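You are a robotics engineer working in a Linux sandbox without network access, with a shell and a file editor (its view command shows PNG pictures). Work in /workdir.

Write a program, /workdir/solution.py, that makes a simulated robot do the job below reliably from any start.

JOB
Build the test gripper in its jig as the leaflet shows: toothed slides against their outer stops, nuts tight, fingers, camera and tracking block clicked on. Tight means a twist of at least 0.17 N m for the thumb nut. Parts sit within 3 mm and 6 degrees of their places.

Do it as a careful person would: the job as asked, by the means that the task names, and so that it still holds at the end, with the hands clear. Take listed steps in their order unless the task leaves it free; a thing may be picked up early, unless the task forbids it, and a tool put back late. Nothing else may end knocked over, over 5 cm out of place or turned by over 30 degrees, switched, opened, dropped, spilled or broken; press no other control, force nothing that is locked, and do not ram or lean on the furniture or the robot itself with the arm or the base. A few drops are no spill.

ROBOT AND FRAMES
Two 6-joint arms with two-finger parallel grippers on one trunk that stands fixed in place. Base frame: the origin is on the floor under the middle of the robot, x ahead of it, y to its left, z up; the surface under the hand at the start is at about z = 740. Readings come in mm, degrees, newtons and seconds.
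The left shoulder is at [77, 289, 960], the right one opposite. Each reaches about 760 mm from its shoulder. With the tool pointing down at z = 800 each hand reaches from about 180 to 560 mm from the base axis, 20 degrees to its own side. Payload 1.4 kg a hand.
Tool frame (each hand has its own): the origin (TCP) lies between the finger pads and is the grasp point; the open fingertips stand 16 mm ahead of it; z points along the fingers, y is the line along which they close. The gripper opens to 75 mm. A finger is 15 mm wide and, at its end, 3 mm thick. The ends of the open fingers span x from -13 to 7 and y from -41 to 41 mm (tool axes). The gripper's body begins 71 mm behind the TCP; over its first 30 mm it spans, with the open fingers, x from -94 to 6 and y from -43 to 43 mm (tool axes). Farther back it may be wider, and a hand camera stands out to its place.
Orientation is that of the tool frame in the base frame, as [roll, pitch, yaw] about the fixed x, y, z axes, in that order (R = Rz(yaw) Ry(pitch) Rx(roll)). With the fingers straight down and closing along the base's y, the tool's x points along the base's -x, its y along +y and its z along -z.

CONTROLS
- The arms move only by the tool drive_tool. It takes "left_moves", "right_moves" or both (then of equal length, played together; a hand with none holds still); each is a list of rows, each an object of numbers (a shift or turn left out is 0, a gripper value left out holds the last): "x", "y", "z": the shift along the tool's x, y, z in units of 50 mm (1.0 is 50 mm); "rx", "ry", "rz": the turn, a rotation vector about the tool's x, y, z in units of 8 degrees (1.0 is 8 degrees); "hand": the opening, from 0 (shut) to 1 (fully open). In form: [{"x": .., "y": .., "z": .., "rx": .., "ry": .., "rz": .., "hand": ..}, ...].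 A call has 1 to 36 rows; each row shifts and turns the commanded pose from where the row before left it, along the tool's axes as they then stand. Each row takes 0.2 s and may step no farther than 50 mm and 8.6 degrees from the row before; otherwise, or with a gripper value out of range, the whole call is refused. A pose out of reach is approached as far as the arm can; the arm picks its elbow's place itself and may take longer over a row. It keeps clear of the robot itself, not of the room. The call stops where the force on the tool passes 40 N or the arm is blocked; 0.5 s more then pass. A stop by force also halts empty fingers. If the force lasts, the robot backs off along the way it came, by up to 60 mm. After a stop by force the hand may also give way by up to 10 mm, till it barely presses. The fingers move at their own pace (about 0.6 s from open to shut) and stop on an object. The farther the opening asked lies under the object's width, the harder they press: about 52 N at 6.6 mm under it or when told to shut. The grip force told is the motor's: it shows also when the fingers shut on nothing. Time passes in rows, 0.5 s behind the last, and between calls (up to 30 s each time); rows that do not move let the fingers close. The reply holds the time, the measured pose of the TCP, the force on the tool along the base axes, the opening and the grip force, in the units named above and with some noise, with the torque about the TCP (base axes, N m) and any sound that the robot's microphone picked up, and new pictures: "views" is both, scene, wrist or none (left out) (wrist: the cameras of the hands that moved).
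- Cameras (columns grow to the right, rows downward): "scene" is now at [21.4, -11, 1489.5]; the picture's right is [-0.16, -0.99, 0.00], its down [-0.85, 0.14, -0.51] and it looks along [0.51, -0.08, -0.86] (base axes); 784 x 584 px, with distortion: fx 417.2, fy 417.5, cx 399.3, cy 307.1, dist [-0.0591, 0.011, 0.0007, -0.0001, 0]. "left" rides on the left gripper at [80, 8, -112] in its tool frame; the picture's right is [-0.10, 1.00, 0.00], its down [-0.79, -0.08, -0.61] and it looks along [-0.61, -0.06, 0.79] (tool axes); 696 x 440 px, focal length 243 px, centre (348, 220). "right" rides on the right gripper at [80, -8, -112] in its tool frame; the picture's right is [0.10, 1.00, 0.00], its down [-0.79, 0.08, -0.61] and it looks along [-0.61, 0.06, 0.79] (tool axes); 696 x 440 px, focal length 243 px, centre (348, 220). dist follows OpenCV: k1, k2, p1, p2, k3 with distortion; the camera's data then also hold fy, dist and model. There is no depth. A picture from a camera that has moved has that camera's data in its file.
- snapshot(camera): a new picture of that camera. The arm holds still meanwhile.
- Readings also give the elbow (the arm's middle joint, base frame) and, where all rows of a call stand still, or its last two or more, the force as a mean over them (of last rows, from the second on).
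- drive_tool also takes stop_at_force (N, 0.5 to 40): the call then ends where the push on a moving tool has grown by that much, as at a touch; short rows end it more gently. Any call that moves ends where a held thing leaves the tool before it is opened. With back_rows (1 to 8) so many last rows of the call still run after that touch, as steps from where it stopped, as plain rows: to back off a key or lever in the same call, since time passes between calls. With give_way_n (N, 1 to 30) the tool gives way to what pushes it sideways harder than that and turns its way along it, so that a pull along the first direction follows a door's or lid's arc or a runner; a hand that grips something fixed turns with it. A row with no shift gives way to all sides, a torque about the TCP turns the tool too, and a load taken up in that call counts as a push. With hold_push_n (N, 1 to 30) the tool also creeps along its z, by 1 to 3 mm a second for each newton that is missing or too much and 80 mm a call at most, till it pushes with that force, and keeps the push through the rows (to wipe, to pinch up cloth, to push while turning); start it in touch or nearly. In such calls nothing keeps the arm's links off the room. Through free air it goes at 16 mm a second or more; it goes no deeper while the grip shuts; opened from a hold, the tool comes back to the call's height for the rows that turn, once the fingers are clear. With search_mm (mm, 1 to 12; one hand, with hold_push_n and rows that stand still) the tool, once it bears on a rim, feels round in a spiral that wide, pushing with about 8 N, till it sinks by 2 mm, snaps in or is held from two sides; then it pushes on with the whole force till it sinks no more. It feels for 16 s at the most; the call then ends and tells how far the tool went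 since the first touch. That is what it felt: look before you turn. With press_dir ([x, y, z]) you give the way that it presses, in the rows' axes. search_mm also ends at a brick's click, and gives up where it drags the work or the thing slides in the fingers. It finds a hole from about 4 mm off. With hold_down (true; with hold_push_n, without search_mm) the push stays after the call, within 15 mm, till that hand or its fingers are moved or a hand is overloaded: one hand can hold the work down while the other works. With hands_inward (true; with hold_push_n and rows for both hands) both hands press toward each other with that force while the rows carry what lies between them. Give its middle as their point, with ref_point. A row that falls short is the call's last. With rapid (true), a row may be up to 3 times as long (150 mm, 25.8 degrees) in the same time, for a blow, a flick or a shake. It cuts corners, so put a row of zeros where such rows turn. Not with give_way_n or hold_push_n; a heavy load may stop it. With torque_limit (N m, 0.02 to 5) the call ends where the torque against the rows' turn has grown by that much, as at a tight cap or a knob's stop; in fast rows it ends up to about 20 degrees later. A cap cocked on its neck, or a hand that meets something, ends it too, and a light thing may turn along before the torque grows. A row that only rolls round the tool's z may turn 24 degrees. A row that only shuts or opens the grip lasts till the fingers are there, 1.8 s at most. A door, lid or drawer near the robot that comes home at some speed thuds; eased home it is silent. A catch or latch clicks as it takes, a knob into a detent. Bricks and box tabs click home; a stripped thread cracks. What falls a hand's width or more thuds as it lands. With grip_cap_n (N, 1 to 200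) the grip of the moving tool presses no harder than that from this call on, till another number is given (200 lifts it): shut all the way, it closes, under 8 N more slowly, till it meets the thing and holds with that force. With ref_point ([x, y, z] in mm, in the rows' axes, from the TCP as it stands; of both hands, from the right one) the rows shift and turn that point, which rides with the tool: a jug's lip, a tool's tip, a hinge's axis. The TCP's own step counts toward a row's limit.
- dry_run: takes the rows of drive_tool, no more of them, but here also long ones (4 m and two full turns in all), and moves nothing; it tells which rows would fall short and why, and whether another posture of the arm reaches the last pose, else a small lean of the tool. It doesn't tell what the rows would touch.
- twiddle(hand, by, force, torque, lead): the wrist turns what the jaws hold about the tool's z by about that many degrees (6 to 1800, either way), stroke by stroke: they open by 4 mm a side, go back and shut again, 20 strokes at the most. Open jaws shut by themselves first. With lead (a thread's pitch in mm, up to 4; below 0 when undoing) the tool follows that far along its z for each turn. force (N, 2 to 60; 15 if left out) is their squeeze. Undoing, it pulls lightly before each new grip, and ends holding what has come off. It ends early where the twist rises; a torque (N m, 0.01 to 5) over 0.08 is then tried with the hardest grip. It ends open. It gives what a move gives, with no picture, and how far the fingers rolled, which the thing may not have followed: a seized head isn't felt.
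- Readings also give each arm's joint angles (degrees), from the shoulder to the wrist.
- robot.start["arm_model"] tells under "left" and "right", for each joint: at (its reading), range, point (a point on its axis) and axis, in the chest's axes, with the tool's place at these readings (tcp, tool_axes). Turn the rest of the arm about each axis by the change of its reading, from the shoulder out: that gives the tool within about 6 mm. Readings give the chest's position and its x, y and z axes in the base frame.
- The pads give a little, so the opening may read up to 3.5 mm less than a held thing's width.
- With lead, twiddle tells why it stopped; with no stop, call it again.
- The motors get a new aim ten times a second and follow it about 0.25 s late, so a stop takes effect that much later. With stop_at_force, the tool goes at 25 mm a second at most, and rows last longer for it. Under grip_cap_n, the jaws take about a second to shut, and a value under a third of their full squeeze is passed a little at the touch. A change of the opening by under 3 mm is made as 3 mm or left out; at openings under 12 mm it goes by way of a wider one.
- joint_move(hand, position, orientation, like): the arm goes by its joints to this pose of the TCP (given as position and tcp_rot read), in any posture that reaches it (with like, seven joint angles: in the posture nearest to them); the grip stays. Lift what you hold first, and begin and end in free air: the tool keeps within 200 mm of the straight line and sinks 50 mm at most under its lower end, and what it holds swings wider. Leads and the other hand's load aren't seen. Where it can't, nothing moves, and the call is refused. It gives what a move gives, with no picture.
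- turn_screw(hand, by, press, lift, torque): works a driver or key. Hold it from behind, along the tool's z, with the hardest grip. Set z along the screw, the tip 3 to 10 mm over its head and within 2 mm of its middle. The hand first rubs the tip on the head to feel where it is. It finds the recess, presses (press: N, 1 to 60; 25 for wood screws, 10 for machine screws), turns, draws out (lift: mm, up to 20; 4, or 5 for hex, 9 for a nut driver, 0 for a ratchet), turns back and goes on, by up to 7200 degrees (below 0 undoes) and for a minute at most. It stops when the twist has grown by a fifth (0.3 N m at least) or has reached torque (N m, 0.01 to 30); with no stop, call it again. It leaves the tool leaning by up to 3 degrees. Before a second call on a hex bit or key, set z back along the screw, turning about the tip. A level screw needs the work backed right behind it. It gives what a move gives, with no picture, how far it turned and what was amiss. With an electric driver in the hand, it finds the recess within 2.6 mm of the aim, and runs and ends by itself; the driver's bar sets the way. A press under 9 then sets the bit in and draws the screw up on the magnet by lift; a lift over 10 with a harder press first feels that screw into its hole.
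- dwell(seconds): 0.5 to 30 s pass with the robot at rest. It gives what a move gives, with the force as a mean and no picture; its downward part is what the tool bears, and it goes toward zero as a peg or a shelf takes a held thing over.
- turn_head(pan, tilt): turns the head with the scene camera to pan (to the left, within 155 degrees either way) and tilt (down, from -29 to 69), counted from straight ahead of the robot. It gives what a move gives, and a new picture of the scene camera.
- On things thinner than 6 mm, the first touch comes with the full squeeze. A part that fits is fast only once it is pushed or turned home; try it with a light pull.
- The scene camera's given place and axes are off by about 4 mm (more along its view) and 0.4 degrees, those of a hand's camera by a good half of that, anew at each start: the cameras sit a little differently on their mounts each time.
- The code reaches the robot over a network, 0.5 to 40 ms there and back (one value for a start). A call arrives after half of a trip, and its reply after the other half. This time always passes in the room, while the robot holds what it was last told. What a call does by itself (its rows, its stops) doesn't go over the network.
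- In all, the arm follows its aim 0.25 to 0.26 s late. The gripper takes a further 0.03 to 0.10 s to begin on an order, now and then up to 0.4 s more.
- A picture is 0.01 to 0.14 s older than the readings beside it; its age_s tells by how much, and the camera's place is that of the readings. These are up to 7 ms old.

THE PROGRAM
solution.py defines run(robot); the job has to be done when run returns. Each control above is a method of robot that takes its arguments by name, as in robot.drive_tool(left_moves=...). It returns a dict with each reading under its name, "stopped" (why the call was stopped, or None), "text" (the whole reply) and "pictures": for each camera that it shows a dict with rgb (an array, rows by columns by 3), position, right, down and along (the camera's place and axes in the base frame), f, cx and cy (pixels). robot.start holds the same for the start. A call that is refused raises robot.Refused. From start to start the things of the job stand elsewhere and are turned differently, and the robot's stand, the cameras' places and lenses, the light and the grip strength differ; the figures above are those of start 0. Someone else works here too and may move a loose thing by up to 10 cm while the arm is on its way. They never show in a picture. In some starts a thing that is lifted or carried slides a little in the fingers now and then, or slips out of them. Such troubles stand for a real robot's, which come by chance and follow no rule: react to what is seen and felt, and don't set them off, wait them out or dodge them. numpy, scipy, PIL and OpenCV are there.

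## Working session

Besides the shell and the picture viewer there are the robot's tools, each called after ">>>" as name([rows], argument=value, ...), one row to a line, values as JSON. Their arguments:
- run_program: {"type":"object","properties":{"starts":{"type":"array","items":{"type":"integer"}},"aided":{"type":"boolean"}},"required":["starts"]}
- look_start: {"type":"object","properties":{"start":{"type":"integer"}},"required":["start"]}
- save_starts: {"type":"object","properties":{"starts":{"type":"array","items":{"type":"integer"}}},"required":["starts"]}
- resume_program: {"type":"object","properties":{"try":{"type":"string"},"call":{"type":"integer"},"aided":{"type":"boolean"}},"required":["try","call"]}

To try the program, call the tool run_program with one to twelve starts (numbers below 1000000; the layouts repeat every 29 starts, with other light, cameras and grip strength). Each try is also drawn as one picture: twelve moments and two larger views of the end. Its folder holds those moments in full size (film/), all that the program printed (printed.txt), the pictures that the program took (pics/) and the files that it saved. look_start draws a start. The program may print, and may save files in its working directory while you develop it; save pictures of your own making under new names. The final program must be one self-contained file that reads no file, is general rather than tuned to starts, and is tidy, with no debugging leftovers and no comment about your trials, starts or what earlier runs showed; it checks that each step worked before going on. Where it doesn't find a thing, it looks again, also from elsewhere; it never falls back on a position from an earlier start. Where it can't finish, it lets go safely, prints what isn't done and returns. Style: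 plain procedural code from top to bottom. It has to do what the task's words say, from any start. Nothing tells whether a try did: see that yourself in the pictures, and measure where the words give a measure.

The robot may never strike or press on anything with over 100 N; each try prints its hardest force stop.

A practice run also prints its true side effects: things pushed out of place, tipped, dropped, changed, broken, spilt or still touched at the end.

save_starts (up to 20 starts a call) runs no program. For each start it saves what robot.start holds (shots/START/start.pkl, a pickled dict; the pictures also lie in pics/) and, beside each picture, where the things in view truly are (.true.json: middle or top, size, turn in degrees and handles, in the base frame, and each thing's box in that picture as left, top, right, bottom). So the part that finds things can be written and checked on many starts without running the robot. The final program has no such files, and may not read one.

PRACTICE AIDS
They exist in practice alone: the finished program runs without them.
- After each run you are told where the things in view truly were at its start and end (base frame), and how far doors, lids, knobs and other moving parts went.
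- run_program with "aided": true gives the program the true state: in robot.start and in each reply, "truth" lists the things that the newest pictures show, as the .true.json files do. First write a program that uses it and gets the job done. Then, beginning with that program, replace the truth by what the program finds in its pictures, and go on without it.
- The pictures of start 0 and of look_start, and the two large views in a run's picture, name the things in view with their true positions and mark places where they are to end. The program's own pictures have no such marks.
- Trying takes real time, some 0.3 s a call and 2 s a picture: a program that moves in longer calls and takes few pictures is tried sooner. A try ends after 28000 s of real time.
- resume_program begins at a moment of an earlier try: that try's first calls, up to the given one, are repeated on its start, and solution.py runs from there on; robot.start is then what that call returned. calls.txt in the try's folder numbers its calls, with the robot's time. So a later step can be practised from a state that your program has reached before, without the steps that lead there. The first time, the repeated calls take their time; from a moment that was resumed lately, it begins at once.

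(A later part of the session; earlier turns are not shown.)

```bash
cd /workdir && cat src/a_geom.py src/b_shapes.py
```

```text
"""Builds the test gripper in its jig with two arms, following the leaflet.

The parts are known by their dimensions. They are found by colour in the head camera's picture and measured by
fitting their edges to the hand cameras' pictures. One Kalman filter keeps their places and the arms' reading errors.
Each part is picked, regrasped on the table where need be, lined up over its seat by sight and pushed home by feel.
"""

import itertools

import cv2
import numpy as np
from scipy.spatial import ConvexHull
from scipy.spatial.transform import Rotation

# ---------------------------------------------------------------------------
# Poses: 4 x 4 matrices, millimetres and degrees
# ---------------------------------------------------------------------------

UP = np.array([0.0, 0.0, 1.0])


def pose(R=None, p=(0, 0, 0)):
    T = np.eye(4)
    if R is not None:
        T[:3, :3] = R
    T[:3, 3] = p
    return T


def shift(x=0.0, y=0.0, z=0.0):
    return pose(None, (x, y, z))


def axis_turn(i, j, degrees):
    a = np.radians(degrees)
    T = np.zeros(np.shape(a) + (4, 4)) + np.eye(4)
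    T[..., i, i] = T[..., j, j] = np.cos(a)
    T[..., j, i] = np.sin(a)
    T[..., i, j] = -T[..., j, i]
    return T


def rx(degrees):
    return axis_turn(1, 2, degrees)


def ry(degrees):
    return axis_turn(2, 0, degrees)


def rz(degrees):
    return axis_turn(0, 1, degrees)


def inverse(T):
    result = np.array(T)
    result[..., :3, :3] = np.swapaxes(T[..., :3, :3], -1, -2)
    result[..., :3, 3:] = -result[..., :3, :3] @ T[..., :3, 3:]
    return result


def apply(T, points):
    if T.ndim == 2:
        return np.asarray(points) @ T[:3, :3].T + T[:3, 3]
    return np.asarray(points) @ np.swapaxes(T[..., :3, :3], -1, -2) + T[..., None, :3, 3]


def about(point, T):
    """The motion T made about a point instead of the origin."""
    return pose(None, point) @ T @ pose(None, -np.asarray(point, float))


def from_twist(v):
    """Pose from a shift (first three values) and a rotation vector (last three)."""
    return pose(cv2.Rodrigues(np.radians(np.array(v[3:], float)))[0], v[:3])


def to_twist(T):
    R = T[:3, :3]
    w = np.array([R[2, 1] - R[1, 2], R[0, 2] - R[2, 0], R[1, 0] - R[0, 1]]) / 2
    s, c = length(w), (np.trace(R) - 1) / 2
    if c < -0.9:
        return np.r_[T[:3, 3], Rotation.from_matrix(R).as_rotvec(degrees=True)]
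    return np.r_[T[:3, 3], np.degrees(w * (np.arctan2(s, c) / s if s > 1e-9 else 1))]


def adjoint(T):
    """Carries a small twist from the frame T into the frame in which T is given."""
    A = np.zeros((6, 6))
    A[:3, :3] = A[3:, 3:] = T[:3, :3]
    x, y, z = np.radians(T[:3, 3])
    A[:3, 3:] = np.array([[0, -z, y], [z, 0, -x], [-y, x, 0]]) @ T[:3, :3]
    return A


def turn_onto(a, b):
    """The shortest turn that takes the direction a to b."""
    return pose(Rotation.align_vectors([b], [a])[0].as_matrix())


def between(A, B, fraction):
    return A @ from_twist(fraction * to_twist(inverse(A) @ B))


def length(v):
    return float(np.sqrt(np.dot(v, v)))


def dot(a, b):
    return np.einsum("...i,...i->...", a, b)


def unit(v):
    v = np.asarray(v, float)
    return v / np.maximum(np.sqrt(dot(v, v)), 1e-9)[..., None]


def cross(a, b):
    return a[..., [1, 2, 0]] * b[..., [2, 0, 1]] - a[..., [2, 0, 1]] * b[..., [1, 2, 0]]


def angle_between(a, b):
    return np.degrees(np.arccos(np.clip(dot(unit(a), unit(b)), -1, 1)))


def gap(A, B):
    """Distance and angle between two poses."""
    v = to_twist(inverse(A) @ B)
    return length(v[:3]), length(v[3:])


def heading(v):
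    return np.degrees(np.arctan2(v[..., 1], v[..., 0]))


def wrap(degrees, period=360.0):
    return (degrees + period / 2) % period - period / 2


def thinned(count, most):
    """At most so many evenly spread indices."""
    return np.linspace(0, count - 1, min(most, count)).astype(int)


# ---------------------------------------------------------------------------
# Shapes: convex solids (they hide and collide) with sampled edges (they are seen)
# An edge sample is a row: axis point, tangent, two face normals, radius, kind.
# ---------------------------------------------------------------------------

CREASE, SMOOTH, MARK = 0, 1, 2
EDGE_STEP = 2.0


def edge_rows(points, tangent, first, second, radius, kind):
    rows = np.zeros((len(points), 14))
    rows[:, 0:3], rows[:, 3:6], rows[:, 6:9], rows[:, 9:12] = points, tangent, first, second
    rows[:, 12], rows[:, 13] = radius, kind
    return rows


def spread(a, b, keep_off=0.5):
    """Evenly spaced points between a and b."""
    a, b = np.asarray(a, float), np.asarray(b, float)
    span = length(b - a)
    count = int(max(0.0, span - 2 * keep_off) / EDGE_STEP + 0.613)
    keep = min(0.5, keep_off / max(span, 1e-6))
    return a + np.outer(keep + (1 - 2 * keep) * (np.arange(count) + 0.5) / max(count, 1), b - a)


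def contour(corners, radius):
    """Samples and outward normals of a counter-clockwise polygon with rounded corners, and the corners' arcs."""
    corners = np.array(corners, float)
    along = unit(np.roll(corners, -1, 0) - corners)
    out = np.c_[along[:, 1], -along[:, 0]]
    before = np.roll(out, 1, 0)
    centres = corners - radius * (out + before) / (1 + dot(out, before))[:, None]
    points, normals = [], []
    for i, centre in enumerate(centres):
        side = spread(centre, centres[(i + 1) % len(centres)], 0.0 if radius > 1.5 else 0.5)
        start = heading(before[i])
        sweep = wrap(heading(out[i]) - start)
        count = int(np.radians(sweep) * radius / EDGE_STEP + 0.613) if radius > 1.5 else 0
        angles = np.radians(start + sweep * (np.arange(count) + 0.5) / max(count, 1))
        arc = np.c_[np.cos(angles), np.sin(angles)]
        points += [centre + radius * arc, side + radius * out[i]]
        normals += [arc, np.tile(out[i], (len(side), 1))]
    return np.vstack(points), lifted(np.vstack(normals), 0), list(zip(centres, before, out))


def lifted(points, z):
    return np.c_[points, np.full(len(points), float(z))]


def prism(corners, z0, z1, radius=0.0, bevel=0.0):
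    """A convex polygon drawn up from z0 to z1, with rounded corners and bevelled rims."""
    points, normals, arcs = contour(corners, radius)
    ease = 1.7 * bevel
    rows = [edge_rows(lifted(points, z) - ease * (normals + way * UP), cross(UP, normals), way * UP, normals, ease,
                      CREASE) for z, way in ((z0, -1), (z1, 1))]
    planes, rim = [[0, 0, 1, z1], [0, 0, -1, -z0]], []
    for centre, before, after in arcs:
        line = spread([*centre, z0], [*centre, z1], 0.4 + bevel)
        rows.append(edge_rows(line, UP, [*before, 0], [*after, 0], radius, SMOOTH if radius > 1.5 else CREASE))
        for n in [after] + [unit(a * before + (3 - a) * after) for a in (1, 2) if radius > 1.5]:
            planes.append([*n, 0, n @ centre + radius])
            rim.append(centre + radius * n)
        rim += [centre + radius * before] * (radius > 0)
    return [dict(edges=np.vstack(rows), planes=np.array(planes, float),
                 hull=np.vstack([lifted(rim, z0), lifted(rim, z1)]))]


def rectangle(x0, x1, y0, y1):
    return [(x0, y0), (x1, y0), (x1, y1), (x0, y1)]


def box(x0, x1, y0, y1, z0, z1, radius=0.0, bevel=0.0):
    return prism(rectangle(x0, x1, y0, y1), z0, z1, radius, bevel)


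def square(x, y, side, z0, z1, radius=0.0, bevel=0.0):
    return box(x - side / 2, x + side / 2, y - side / 2, y + side / 2, z0, z1, radius, bevel)


def rod(x, y, diameter, z0, z1, bevel=0.0):
    return square(x, y, diameter, z0, z1, diameter / 2 - 1e-3, bevel)


def convex(points):
    """The convex solid round some points."""
    hull = ConvexHull(np.array(points, float))
    normals, rows = hull.equations[:, :3], []
    for i, j in ((i, j) for i, others in enumerate(hull.neighbors) for j in others if i < j):
        bend = angle_between(normals[i], normals[j])
        if bend > 0.5:
            a, b = hull.points[np.intersect1d(hull.simplices[i], hull.simplices[j])]
            rows.append(edge_rows(spread(a, b), unit(b - a), normals[i], normals[j], 0, CREASE if bend > 25 else SMOOTH))
    planes = np.unique((hull.equations * [1, 1, 1, -1]).round(4), axis=0)
    return [dict(edges=np.vstack(rows), planes=planes, hull=hull.points[hull.vertices])]


def post(x, y, side, z0, z1, chamfer):
    """A square post with a chamfered end."""
    rings = [(side / 2, z0), (side / 2, z1 - chamfer), (side / 2 - chamfer, z1)]
    return convex([(x + a * half, y + b * half, z) for half, z in rings for a in (-1, 1) for b in (-1, 1)])


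def mark(corners, z, radius=0.0):
    """The outline of a hole or of a print on a face that looks up."""
    points, normals, _ = contour(corners, radius)
    return [dict(edges=edge_rows(lifted(points, z), cross(UP, normals), UP, UP, 0, MARK))]


def square_mark(x, y, side, z, radius=0.0):
    return mark(rectangle(x - side / 2, x + side / 2, y - side / 2, y + side / 2), z, radius)


def round_mark(x, y, diameter, z):
    return square_mark(x, y, diameter, z, diameter / 2 - 1e-3)


def band(corners, z, radius):
    """A level line round an upright wall."""
    points, normals, _ = contour(corners, radius)
    return [dict(edges=edge_rows(lifted(points, z), cross(UP, normals), normals, normals, 0, MARK))]


def moved(T, pieces):
    result = []
    for piece in pieces:
        edges = piece["edges"].copy()
        edges[:, :3] = apply(T, edges[:, :3])
        for i in (3, 6, 9):
            edges[:, i:i + 3] = edges[:, i:i + 3] @ T[:3, :3].T
        result.append(dict(edges=edges))
        if "planes" in piece:
            normals = piece["planes"][:, :3] @ T[:3, :3].T
            result[-1].update(planes=np.c_[normals, piece["planes"][:, 3] + normals @ T[:3, 3]],
                              hull=apply(T, piece["hull"]))
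    return result


def twice(pieces):
    """The pieces and their copy half a turn round."""
    return pieces + moved(rz(180), pieces)


def shape(pieces, filling=None):
    """Joins pieces, less the edges at which a face runs on into another piece. A hollow thing names its filling."""
    solids = [p for p in pieces if "planes" in p]
    kept = []
    for piece in pieces:
        e = piece["edges"]
        keep = np.ones(len(e), bool)
        for other in solids:
            if other is not piece and "planes" in piece:
                for a, b in ((e[:, 6:9], e[:, 9:12]), (e[:, 9:12], e[:, 6:9])):
                    probe = e[:, :3] + (e[:, 12:13] + 0.3) * a + np.where(e[:, 13:] == SMOOTH, 0, e[:, 12:13] - 0.1) * b
                    keep &= (probe @ other["planes"][:, :3].T - other["planes"][:, 3]).max(1) > 0
        kept.append(e[keep])
    solids = filling or solids
    most = max(len(s["planes"]) for s in solids)
    hull = np.vstack([s["hull"] for s in solids])
    centre = (hull.min(0) + hull.max(0)) / 2
    reach = np.linalg.norm(hull - centre, axis=1).max()
    rims = np.vstack([s["edges"] for s in solids])
    probes = np.vstack([hull, rims[:, :3] + rims[:, 12:13] * unit(rims[:, 6:9] + rims[:, 9:12])])
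    cells = np.floor(probes / np.clip(reach / 10, 3.0, 20.0))
    return dict(edges=np.vstack(kept), hulls=[s["hull"] for s in solids], centre=centre, reach=reach,
                planes=np.array([np.resize(s["planes"], (most, 4)) for s in solids]),
                hull=hull[ConvexHull(hull).vertices], probes=probes[np.unique(cells, axis=0, return_index=True)[1]])


def distance_to(body, points):
    """How far at least points lie outside a shape, in its frame; negative inside."""
    planes = body["planes"]
    heights = planes[..., :3].reshape(-1, 3) @ points.T - planes[..., 3].reshape(-1, 1)
    return heights.reshape(len(planes), -1, len(points)).max(1).min(0)


def clearance(first, second, enough):
    """The least distance between two lists of (shape, pose), up to a distance that is enough."""
    least = enough
    centres = np.array([apply(T, body["centre"]) for body, T in second]).reshape(-1, 3)
    reaches = np.array([body["reach"] for body, _ in second])
    for body, T in first:
        apart = np.linalg.norm(centres - apply(T, body["centre"]), axis=1) - reaches - body["reach"]
        for other, U in (second[i] for i in np.flatnonzero(apart < least)):
            relative = inverse(U) @ T
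            for a, b, into in ((body, other, relative), (other, body, inverse(relative))):
                points = apply(into, a["probes"])
                points = points[np.linalg.norm(points - b["centre"], axis=1) < b["reach"] + max(least, 0)]
                if len(points):
                    least = min(least, distance_to(b, points).min())
    return least
```

```bash
cd /workdir && cat src/c_kit.py src/d_edges.py
```

```text
# ---------------------------------------------------------------------------
# The kit: each part in its own frame (z up from its foot), its colours, grips and seats
# The housing's frame has x along it to the right and y away from the robot, at the table's level.
# ---------------------------------------------------------------------------

TABLE = 740.0
PLAIN, GREY, BLUE, YELLOW, ORANGE, GREEN = range(6)
X_AXIS, Y_AXIS, Z_AXIS = np.eye(3)
UNDERSIDE = rx(180)
MARKER = np.array([[0, 0, 0, 0, 0, 0], [0, 0, 1, 1, 1, 0], [0, 1, 1, 0, 1, 0],
                   [0, 0, 1, 0, 1, 0], [0, 0, 1, 1, 0, 0], [0, 0, 0, 0, 0, 0]])


def jig_shape():
    screws = round_mark(79.3, 33.9, 8, 6.5) + round_mark(79.3, -33.9, 8, 6.5)
    return shape(box(-90.6, 90.6, -45.1, 45.1, 0, 6, 6.5, 0.5) + box(-50, 50, -28.5, 28.5, 6, 17, 3, 0.5)
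                 + twice(screws + box(62.8, 78.3, -8, 8, 6, 28.3)))


def cross_plate(z0, z1, bevel):
    """The outline that housing, deck and cover share."""
    return box(-50, 50, -27, 27, z0, z1, 4.5, bevel) + box(-10, 10, -48, 48, z0, z1, 6.4, bevel)


def housing_shape():
    return shape(cross_plate(28.3, 34, 0.5) + box(-84, 84, -14, 14, 28.3, 34, 4.4, 0.5)
                 + box(-45, 45, -23.6, 23.6, 6, 28.3) + twice(rod(0, 38, 5.9, 34, 72, 0.8))
                 + rod(-70, 0, 7.8, 34, 44, 0.6) + square(70, 0, 10, 34, 44, 0, 0.6)
                 + mark(rectangle(-10.3, 30.3, -11.3, 11.3), 33.6) + mark(rectangle(-29, -27, -20.5, 20.5), 33.7))


def rack_shape():
    return shape(box(-85, 85, -26.6, 26.6, 0, 5, 5.4, 0.5) + box(-62.3, -48.2, -25, 25, 5, 14.2, 2, 0.5)
                 + square(-1, 0, 8, 5, 14.1, 0, 0.5) + square(52.5, 0, 8, 5, 14.1, 0, 0.5)
                 + twice(round_mark(76, 0, 8, 5.5)))


def leaflet_shape():
    sheet = moved(rx(69), box(-210, 210, 0, 297, -3, 0))
    return shape(sheet, sheet + convex([(x, y, z) for x in (-210, 210) for y, z in ((4, 0), (190, 0), (108, 272))]))


def servo_shape():
    outline = rectangle(-10, 30, -11, 11)
    return shape(prism(outline, 0, 34, 2.2) + rod(0, 0, 8, 34, 39) + post(0, 0, 6, 39, 52, 1.2)
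                 + band(outline, 7.7, 2.2) + band(outline, 26, 2.2))


def card_shape():
    return shape(box(-0.75, 0.75, -20, 20, 0, 28) + box(-4, 4, -15, 15, 26.5, 35))


def deck_shape():
    rib = rectangle(16.8, 46.4, 8, 9.8)
    marks = mark(rectangle(-46.4, 46.4, -22.3, 22.3), 23.6) + round_mark(0, 0, 9, 16)
    walls = box(46.4, 50, -24, 24, 16, 24) + box(-47, 47, 22.3, 27, 16, 24) + prism(rib, 16, 23.8)
    return shape(cross_plate(0, 23.9, 0.35) + marks + twice(round_mark(0, 38, 6.5, 23.6) + mark(rib, 23.7)),
                 box(-50, 50, -27, 27, 0, 16, 4.5) + twice(walls + box(-10, 10, 22.3, 48, 0, 24, 6.4)))


def pinion_shape():
    tooth = prism([(9.2, -1.45), (12, -1.4), (14, -0.6), (14, 0.6), (12, 1.4), (9.2, 1.45)], 0, 7.2)
    teeth = [piece for k in range(12) for piece in moved(rz(30 * k), tooth)]
    return shape(rod(0, 0, 19.4, 0, 7.2) + rod(0, 0, 14, 7.2, 19.1, 0.85) + teeth + square_mark(0, 0, 7.6, 18.7)
                 + moved(UNDERSIDE, square_mark(0, 0, 7.6, -0.3)))


def slide_shape():
    tooth = prism([(-2.36, -14.3), (2.36, -14.3), (0.8, -10.35), (-0.8, -10.35)], 0, 7.6)
    teeth = [piece for k in range(6) for piece in moved(shift(-16.1 - 2 * np.pi * k), tooth)]
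    return shape(box(-8.1, 7.9, -22, 6, 0, 7.6) + box(-50.1, -8.1, -22, -14.3, 0, 7.6) + teeth
                 + box(-7.1, 7, -6, 6, 7.6, 13.4, 0, 0.3) + post(0, 0, 9.9, 13.4, 25.6, 1.2))


def cover_shape():
    holes = twice(mark(rectangle(13, 45.9, -6.5, 6.5), 0) + round_mark(0, 38, 6.6, 0))
    return shape(cross_plate(0, 4.1, 0.35) + rod(0, 0, 22.7, 4.1, 15, 0.35) + round_mark(0, 0, 14.9, 14.8)
                 + moved(shift(z=3.9), holes) + moved(UNDERSIDE, holes))


def nut_shape():
    return shape(rod(0, 0, 14.3, 0, 6.3, 0.4) + rod(0, 0, 25, 6.3, 16, 0.5) + round_mark(0, 0, 6.3, 15.7)
                 + moved(UNDERSIDE, round_mark(0, 0, 6.3, -0.3)))


def block_shape():
    return shape(square(0, 0, 24, 0, 23.6, 1.6, 0.6) + square_mark(0, 0, 16.8, 23.6))


def camera_shape():
    return shape(square(0, 0, 24, 0, 23, 2.7, 0.8) + rod(0, 0, 14.9, 23, 29.6, 0.2)
                 + moved(UNDERSIDE, square_mark(0, 0, 12.2, -0.4)))


def finger_shape():
    profiles = [rectangle(-9.1, 9.1, 0, 15.7), [(-9.1, 15.7), (9.1, 15.7), (-5, 34.2), (-13.1, 34.2)],
                [(-13.1, 34.2), (-5, 34.2), (-5, 53.2), (-5.8, 54), (-12.3, 54), (-13.1, 53.2)]]
    return shape([piece for profile in profiles for piece in moved(rx(90), prism(profile, -8, 8))]
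                 + moved(UNDERSIDE, square_mark(0, 0, 11.4, -0.3)))


def tip_shape():
    return shape(box(-7, 7, -11, 11, 0, 18, 2.4, 0.4) + moved(UNDERSIDE, mark(rectangle(-4.5, 4.5, -8.5, 8.5), -0.2)))


def spots(tone, points, normal=UP):
    """Places on a part that look dark (tone 0) or light (tone 1): rows of point, normal and tone."""
    return np.array([[*point, *normal, tone] for point in points], float)


def ring(radius, z, count=8):
    return rz(np.arange(count) * 360 / count)[:, :3, 0] * radius + [0, 0, z]


def cube_faces(z):
    return np.vstack([spots(1, [12 * n + [0, 0, z + dz] for dz in (-5, 0, 5)], n) for n in ring(1, 0, 4)])


def hole_tones(z, inside, outside, normal):
    return np.vstack([spots(0, ring(inside, z), normal), spots(1, ring(outside, z), normal)])


def marker_tones():
    cells = [spots(MARKER[i, j], [(2.8 * j - 7, 7 - 2.8 * i, 23.6)]) for i in range(6) for j in range(6)]
    return np.vstack(cells + [spots(1, ring(10.2, 23.6, 4)), cube_faces(12), hole_tones(0, 2, 9, -UP)])


def camera_tones():
    lens = [spots(0, [7.5 * n + [0, 0, 26.5]], n) for n in ring(1, 0)]
    return np.vstack(lens + [spots(0, ring(6, 29.6)), cube_faces(12), hole_tones(0, 3, 9, -UP)])


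def flat_grips(points, *widths):
    """Grips (point, closing axis, width) across x, y and z; a width of None leaves that axis out."""
    return [(np.array(p, float), axis, width) for p in points for axis, width in zip(np.eye(3), widths) if width]


def round_grips(z, diameter, count):
    return [(np.array([0, 0, z], float), axis, diameter) for axis in ring(1, 0, 2 * count)[:count]]


# A kind: its shape, colours, how many turns about z look alike, the spots that tell its faces apart, and its grips.
KINDS = {
    "jig": dict(shape=jig_shape(), colours=[GREY], turns=2),
    "housing": dict(shape=housing_shape(), colours=[GREY], turns=1),
    "rack": dict(shape=rack_shape(), colours=[GREY], turns=1),
    "leaflet": dict(shape=leaflet_shape(), colours=[GREY], turns=1),
    "servo": dict(shape=servo_shape(), colours=[GREY, ORANGE], turns=1,
                  grips=flat_grips([(10, 0, 30), (10, 0, 18)], 40, 22)),
    "card": dict(shape=card_shape(), colours=[GREEN, GREY], turns=2,
                 grips=flat_grips([(0, 0, 31)], 8, 30)),
    "deck": dict(shape=deck_shape(), colours=[BLUE], turns=2,
                 grips=flat_grips([(0, -38, 15), (0, 38, 15)], 20) + flat_grips([(-28, 0, 15), (28, 0, 15)], None, 54)),
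    "pinion": dict(shape=pinion_shape(), colours=[YELLOW], turns=4,
                   tones=np.vstack([hole_tones(19.1, 2, 6, UP), hole_tones(0, 2, 7, -UP)]),
                   grips=round_grips(14.5, 14, 12) + round_grips(3.6, 28, 6) + flat_grips([(0, 0, 9.5)], None, None, 19)),
    "slide": dict(shape=slide_shape(), colours=[YELLOW], turns=1,
                  grips=flat_grips([(0, 0, 20.5)], 9.9, 9.9) + flat_grips([(0, -14, 3.8)], 16, None, 7.6)
                  + flat_grips([(-25, -17, 3.8)], None, 11.6, 7.6)),
    "cover": dict(shape=cover_shape(), colours=[GREY], turns=2,
                  grips=round_grips(11, 22.7, 12) + flat_grips([(0, -38, 2), (0, 38, 2)], 20, None, 4.1)),
    "nut": dict(shape=nut_shape(), colours=[YELLOW], turns=24,
                tones=np.vstack([hole_tones(16, 1, 8, UP), hole_tones(0, 1, 5.5, -UP)]),
                grips=round_grips(11.5, 25, 12) + flat_grips([(0, 0, 8)], None, None, 16)),
    "block": dict(shape=block_shape(), colours=[GREY], turns=1, tones=marker_tones(),
                  grips=flat_grips([(0, 0, 13)], 24, 24, 23.6)),
    "camera": dict(shape=camera_shape(), colours=[GREY], turns=4, tones=camera_tones(),
                   grips=flat_grips([(0, 0, 12.5)], 24, 24)),
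    "finger": dict(shape=finger_shape(), colours=[BLUE], turns=1,
                   grips=flat_grips([(-9, 0, 44)], 8.1, 16) + flat_grips([(0, 0, 8.5)], 18.2, 16)),
    "tip": dict(shape=tip_shape(), colours=[ORANGE], turns=2, tones=hole_tones(0, 1.5, 6, -UP),
                grips=flat_grips([(0, 0, 10)], 14, 22, 18)),
}

# The leaflet's steps: the part, its seat on the housing, how far above it the part first meets the work, the push.
STEPS = [
    dict(label="servo", kind="servo", seat=shift(0, 0, 11), entry=23, push=8),
    dict(label="driver card", kind="card", seat=shift(-28, 0, 12), entry=22, push=8),
    dict(label="guide deck", kind="deck", seat=shift(0, 0, 34), entry=38, push=8),
    dict(label="pinion", kind="pinion", seat=shift(0, 0, 50), entry=13, push=8),
    dict(label="left slide", kind="slide", seat=rz(180) @ shift(38.2, 0, 50), entry=8, push=6),
    dict(label="right slide", kind="slide", seat=shift(38.2, 0, 50), entry=8, push=6),
    dict(label="cover", kind="cover", seat=shift(0, 0, 58), entry=18, push=8),
    dict(label="far thumb nut", kind="nut", seat=shift(0, 38, 62), entry=10, push=4),
    dict(label="near thumb nut", kind="nut", seat=shift(0, -38, 62), entry=10, push=4),
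    dict(label="tracking block", kind="block", seat=shift(-70, 0, 34), entry=10, push=25),
    dict(label="wrist camera", kind="camera", seat=shift(70, 0, 34), entry=10, push=25),
    dict(label="left finger", kind="finger", seat=rz(180) @ shift(38.2, 0, 63.4), entry=12, push=25),
    dict(label="right finger", kind="finger", seat=shift(38.2, 0, 63.4), entry=12, push=25),
    dict(label="left fingertip", kind="tip", seat=shift(-29.2, 0, 102), entry=16, push=25),
    dict(label="right fingertip", kind="tip", seat=shift(29.2, 0, 102), entry=16, push=25),
]


def alike(kind):
    """The turns about its z after which a part looks and fits the same."""
    return rz(np.arange(KINDS[kind]["turns"]) * 360 / KINDS[kind]["turns"])


def resting_poses(kind):
    """The ways in which a part can lie on a level top, upright first, with its middle over the origin."""
    if "rests" not in KINDS[kind]:
        body = KINDS[kind]["shape"]
        solids = [ConvexHull(points) for points in body["hulls"]]
        weight_point = np.average([s.points.mean(0) for s in solids], 0, [s.volume for s in solids])
        faces = ConvexHull(body["hull"]).equations
        ups = [UP]
        for face in faces[np.argsort(-faces[:, :3] @ weight_point - faces[:, 3])] if "grips" in KINDS[kind] else []:
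            foot = weight_point - (face[:3] @ weight_point + face[3]) * face[:3]
            stable = (faces[:, :3] @ foot + faces[:, 3]).max() < 1e-3
            if stable and min(angle_between(alike(kind)[:, :3, :3] @ -face[:3], up).min() for up in ups) > 16:
                ups.append(-face[:3])
        turns = [turn_onto(up, UP) for up in ups]
        KINDS[kind]["rests"] = [shift(*-apply(T, body["centre"])[:2], -apply(T, body["hull"])[:, 2].min()) @ T
                                for T in turns]
    return KINDS[kind]["rests"]


# ---------------------------------------------------------------------------
# Fitting shapes to the edges in a picture
# ---------------------------------------------------------------------------

def make_view(picture):
    """A picture without lens distortion, with its camera's data."""
    rgb = np.ascontiguousarray(picture["rgb"])
    f, centre = float(picture["f"]), np.array([picture["cx"], picture["cy"]], float)
    if "dist" in picture:
        lens = np.array([[f, 0, centre[0]], [0, picture.get("fy", f), centre[1]], [0, 0, 1]])
        ideal = np.array([[f, 0, centre[0]], [0, f, centre[1]], [0, 0, 1]])
        maps = cv2.initUndistortRectifyMap(lens, np.array(picture["dist"], float), None, ideal,
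                                           rgb.shape[1::-1], cv2.CV_32FC1)
        rgb = cv2.remap(rgb, maps[0], maps[1], cv2.INTER_CUBIC, borderMode=cv2.BORDER_REPLICATE)
    axes = Rotation.from_matrix(np.c_[picture["right"], picture["down"], picture["along"]]).as_matrix()
    return dict(rgb=rgb, smooth=cv2.GaussianBlur(rgb.astype(np.float32), (0, 0), 0.6), f=f, centre=centre - 0.5,
                told=pose(axes, picture["position"]), cache={})


def project(view, points):
    return points[..., :2] / np.maximum(points[..., 2:], 1e-3) * view["f"] + view["centre"]


def in_picture(view, pixels, border=3):
    height, width = view["rgb"].shape[:2]
    return ((pixels >= border) & (pixels <= np.array([width, height]) - 1 - border)).all(-1)


def hidden(points, blockers, grow):
    """Which points (camera frame) lie behind one of the blockers, given as (shape, pose in the camera frame)."""
    result = np.zeros(len(points), bool)
    rays = unit(points)
    for body, T in blockers:
        centre = apply(T, body["centre"])
        near = np.flatnonzero((np.linalg.norm(np.cross(rays, centre), axis=1) < body["reach"] + 3) & ~result)
        if not len(near):
            continue
        back = inverse(T)
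        eye, ends = back[:3, 3], apply(back, points[near])
        for solid in body["solids"]:
            normals, offsets = solid["planes"][:, :3], solid["planes"][:, 3] + grow
            start = normals @ eye - offsets
            rate = (ends - eye) @ normals.T
            rate[np.abs(rate) < 1e-9] = 1e-9
            t = -start / rate
            enter = np.where(rate < 0, t, 0).max(1)
            leave = np.where(rate > 0, t, 1).min(1)
            result[near[np.maximum(enter, 0) < np.minimum(leave, 1)]] = True
    return result


def visible_edges(view, body, T, blockers=()):
    """Points, tangents, outward normals (body frame) and outline flags of the edges that the camera sees."""
    e = body["edges"]
    axis, tangent, first, second = e[:, 0:3], e[:, 3:6], e[:, 6:9], e[:, 9:12]
    radius, kind = e[:, 12:13], e[:, 13]
    eye = inverse(T)[:3, 3]
    middle = unit(first + second)
    sight = unit(eye - axis - radius * middle)
    a, b = dot(first, sight), dot(second, sight)
    outline = (a > 0) != (b > 0)
    across = unit(np.cross(tangent, sight))
    across *= np.where(dot(across, middle) < 0, -1, 1)[:, None]
    inner = (np.minimum(a, b) > 0.12) & (kind != SMOOTH)
    points = axis + radius * np.where(outline[:, None], across, middle)
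    seen = apply(T, points)
    keep = (outline | inner) & (seen[:, 2] > 15) & in_picture(view, project(view, seen))
    keep &= np.abs(dot(tangent, sight)) < 0.97
    index = np.flatnonzero(keep)
    lifted_off = apply(T, points[index] + 0.3 * sight[index] + 0.3 * middle[index])
    index = index[~hidden(lifted_off, [(body, T)], -0.45) & ~hidden(lifted_off, blockers, 0.0)]
    return points[index], tangent[index], across[index], outline[index]


def edge_directions(view, T, points, tangents, outward):
    """Pixels of edge points and the unit normals of their edges in the picture, pointing outward."""
    pixels = project(view, apply(T, points))
    along = unit(project(view, apply(T, points + 0.1 * tangents)) - pixels)
    normals = np.c_[along[:, 1], -along[:, 0]]
    side = dot(normals, project(view, apply(T, points + 0.1 * outward)) - pixels)
    return pixels, normals * np.where(side < 0, -1, 1)[:, None]


def sample(image, pixels):
    flat = pixels.reshape(len(pixels), -1, 2).astype(np.float32)
    values = cv2.remap(image, flat, None, cv2.INTER_LINEAR, borderMode=cv2.BORDER_REPLICATE)
    return values.reshape(pixels.shape[:-1] + image.shape[2:])


def find_edges(view, pixels, normals, span):
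    """Offsets along the normals to the likeliest edges within span pixels, and how distinct these are (0 to 1)."""
    steps = np.arange(-np.ceil(span) - 1, np.ceil(span) + 1.1, 0.5)
    along = np.c_[-normals[:, 1], normals[:, 0]]
    line = pixels[:, None] + steps[None, :, None] * normals[:, None]
    profile = sum(sample(view["smooth"], line + k * along[:, None]) for k in (-1.2, 0, 1.2)) / 3
    slope = np.linalg.norm(profile[:, 2:] - profile[:, :-2], axis=2)
    level = profile.mean((1, 2))[:, None]
    left, mid, right = slope[:, :-2], slope[:, 1:-1], slope[:, 2:]
    distinct = mid ** 2 / (mid ** 2 + (5 + 0.06 * level) ** 2)
    merit = np.where((mid >= left) & (mid > right), distinct * mid ** 0.35 * np.exp(-(steps[2:-2] / span) ** 2), 0)
    rows, best = np.arange(len(pixels)), merit.argmax(1)
    left, mid, right = left[rows, best], mid[rows, best], right[rows, best]
    fine = 0.25 * (left - right) / np.minimum(left - 2 * mid + right, -1e-6)
    return steps[2:-2][best] + np.clip(fine, -0.3, 0.3), np.where(merit[rows, best] > 0, distinct[rows, best], 0)


def edge_rates(view, T, points, normals):
    """Change of the edge points' pixel offsets with a small twist of the body in its own frame."""
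    seen = apply(T, points)
    pull = np.c_[normals, -dot(normals, seen[:, :2]) / seen[:, 2]] * (view["f"] / seen[:, 2:])
    pull = pull @ T[:3, :3]
    return np.c_[pull, np.radians(np.cross(points, pull))]


def edge_evidence(view, body, T, blockers, span):
    """What one picture says about a body's twist: information matrix, gradient, matched and visible edge counts."""
    points, tangents, outward, outline = visible_edges(view, body, T, blockers)
    if len(points) < 3:
        return np.zeros((6, 6)), np.zeros(6), 0.0, 0
    pixels, normals = edge_directions(view, T, points, tangents, outward)
    offsets, distinct = find_edges(view, pixels, normals, span)
    weight = distinct * np.where(outline, 1.0, 0.5) / (1 + (offsets / (0.4 * span)) ** 2) ** 2
    rates = edge_rates(view, T, points, normals)
    weight /= (0.35 + 0.25 * span) ** 2
    matched = distinct * np.exp(-(offsets / 1.1) ** 2)
    return rates.T @ (rates * weight[:, None]), rates.T @ (weight * offsets), matched.sum(), len(points)


def edge_field(view, blur):
    """Per pixel: edge strength times the cosine and sine of twice the edge normal's angle."""
    if blur not in view["cache"]:
        image = cv2.GaussianBlur(view["rgb"].astype(np.float32), (0, 0), max(0.8, 0.6 * blur))
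        gx, gy = (cv2.Sobel(image, cv2.CV_32F, *d, scale=0.125 * max(1.0, 0.7 * blur)) for d in ((1, 0), (0, 1)))
        xx, yy, xy = dot(gx, gx), dot(gy, gy), dot(gx, gy)
        scale = xx + yy + (4 + 0.08 * image.mean(2)) ** 2
        field = np.dstack([(xx - yy) / scale, 2 * xy / scale])
        view["cache"][blur] = cv2.GaussianBlur(field, (0, 0), 0.6 * blur)
    return view["cache"][blur]


def edge_scores(view, body, T, blockers, changes, blur, most=160):
    """How well the edges fit the picture (0 to 1) at each of the poses change @ T."""
    points, tangents, outward, _ = visible_edges(view, body, T, blockers)
    if len(points) < 6:
        return np.zeros(len(changes))
    pick = np.linspace(0, len(points) - 1, min(most, len(points))).astype(int)
    points = points[pick]
    _, n = edge_directions(view, T, points, tangents[pick], outward[pick])
    pixels = project(view, apply(T, points) @ changes[:, :3, :3].transpose(0, 2, 1) + changes[:, None, :3, 3])
    doubled = np.c_[n[:, 0] ** 2 - n[:, 1] ** 2, 2 * n[:, 0] * n[:, 1]]
    return (dot(sample(edge_field(view, blur), pixels), doubled) * in_picture(view, pixels, 0)).mean(1)
```

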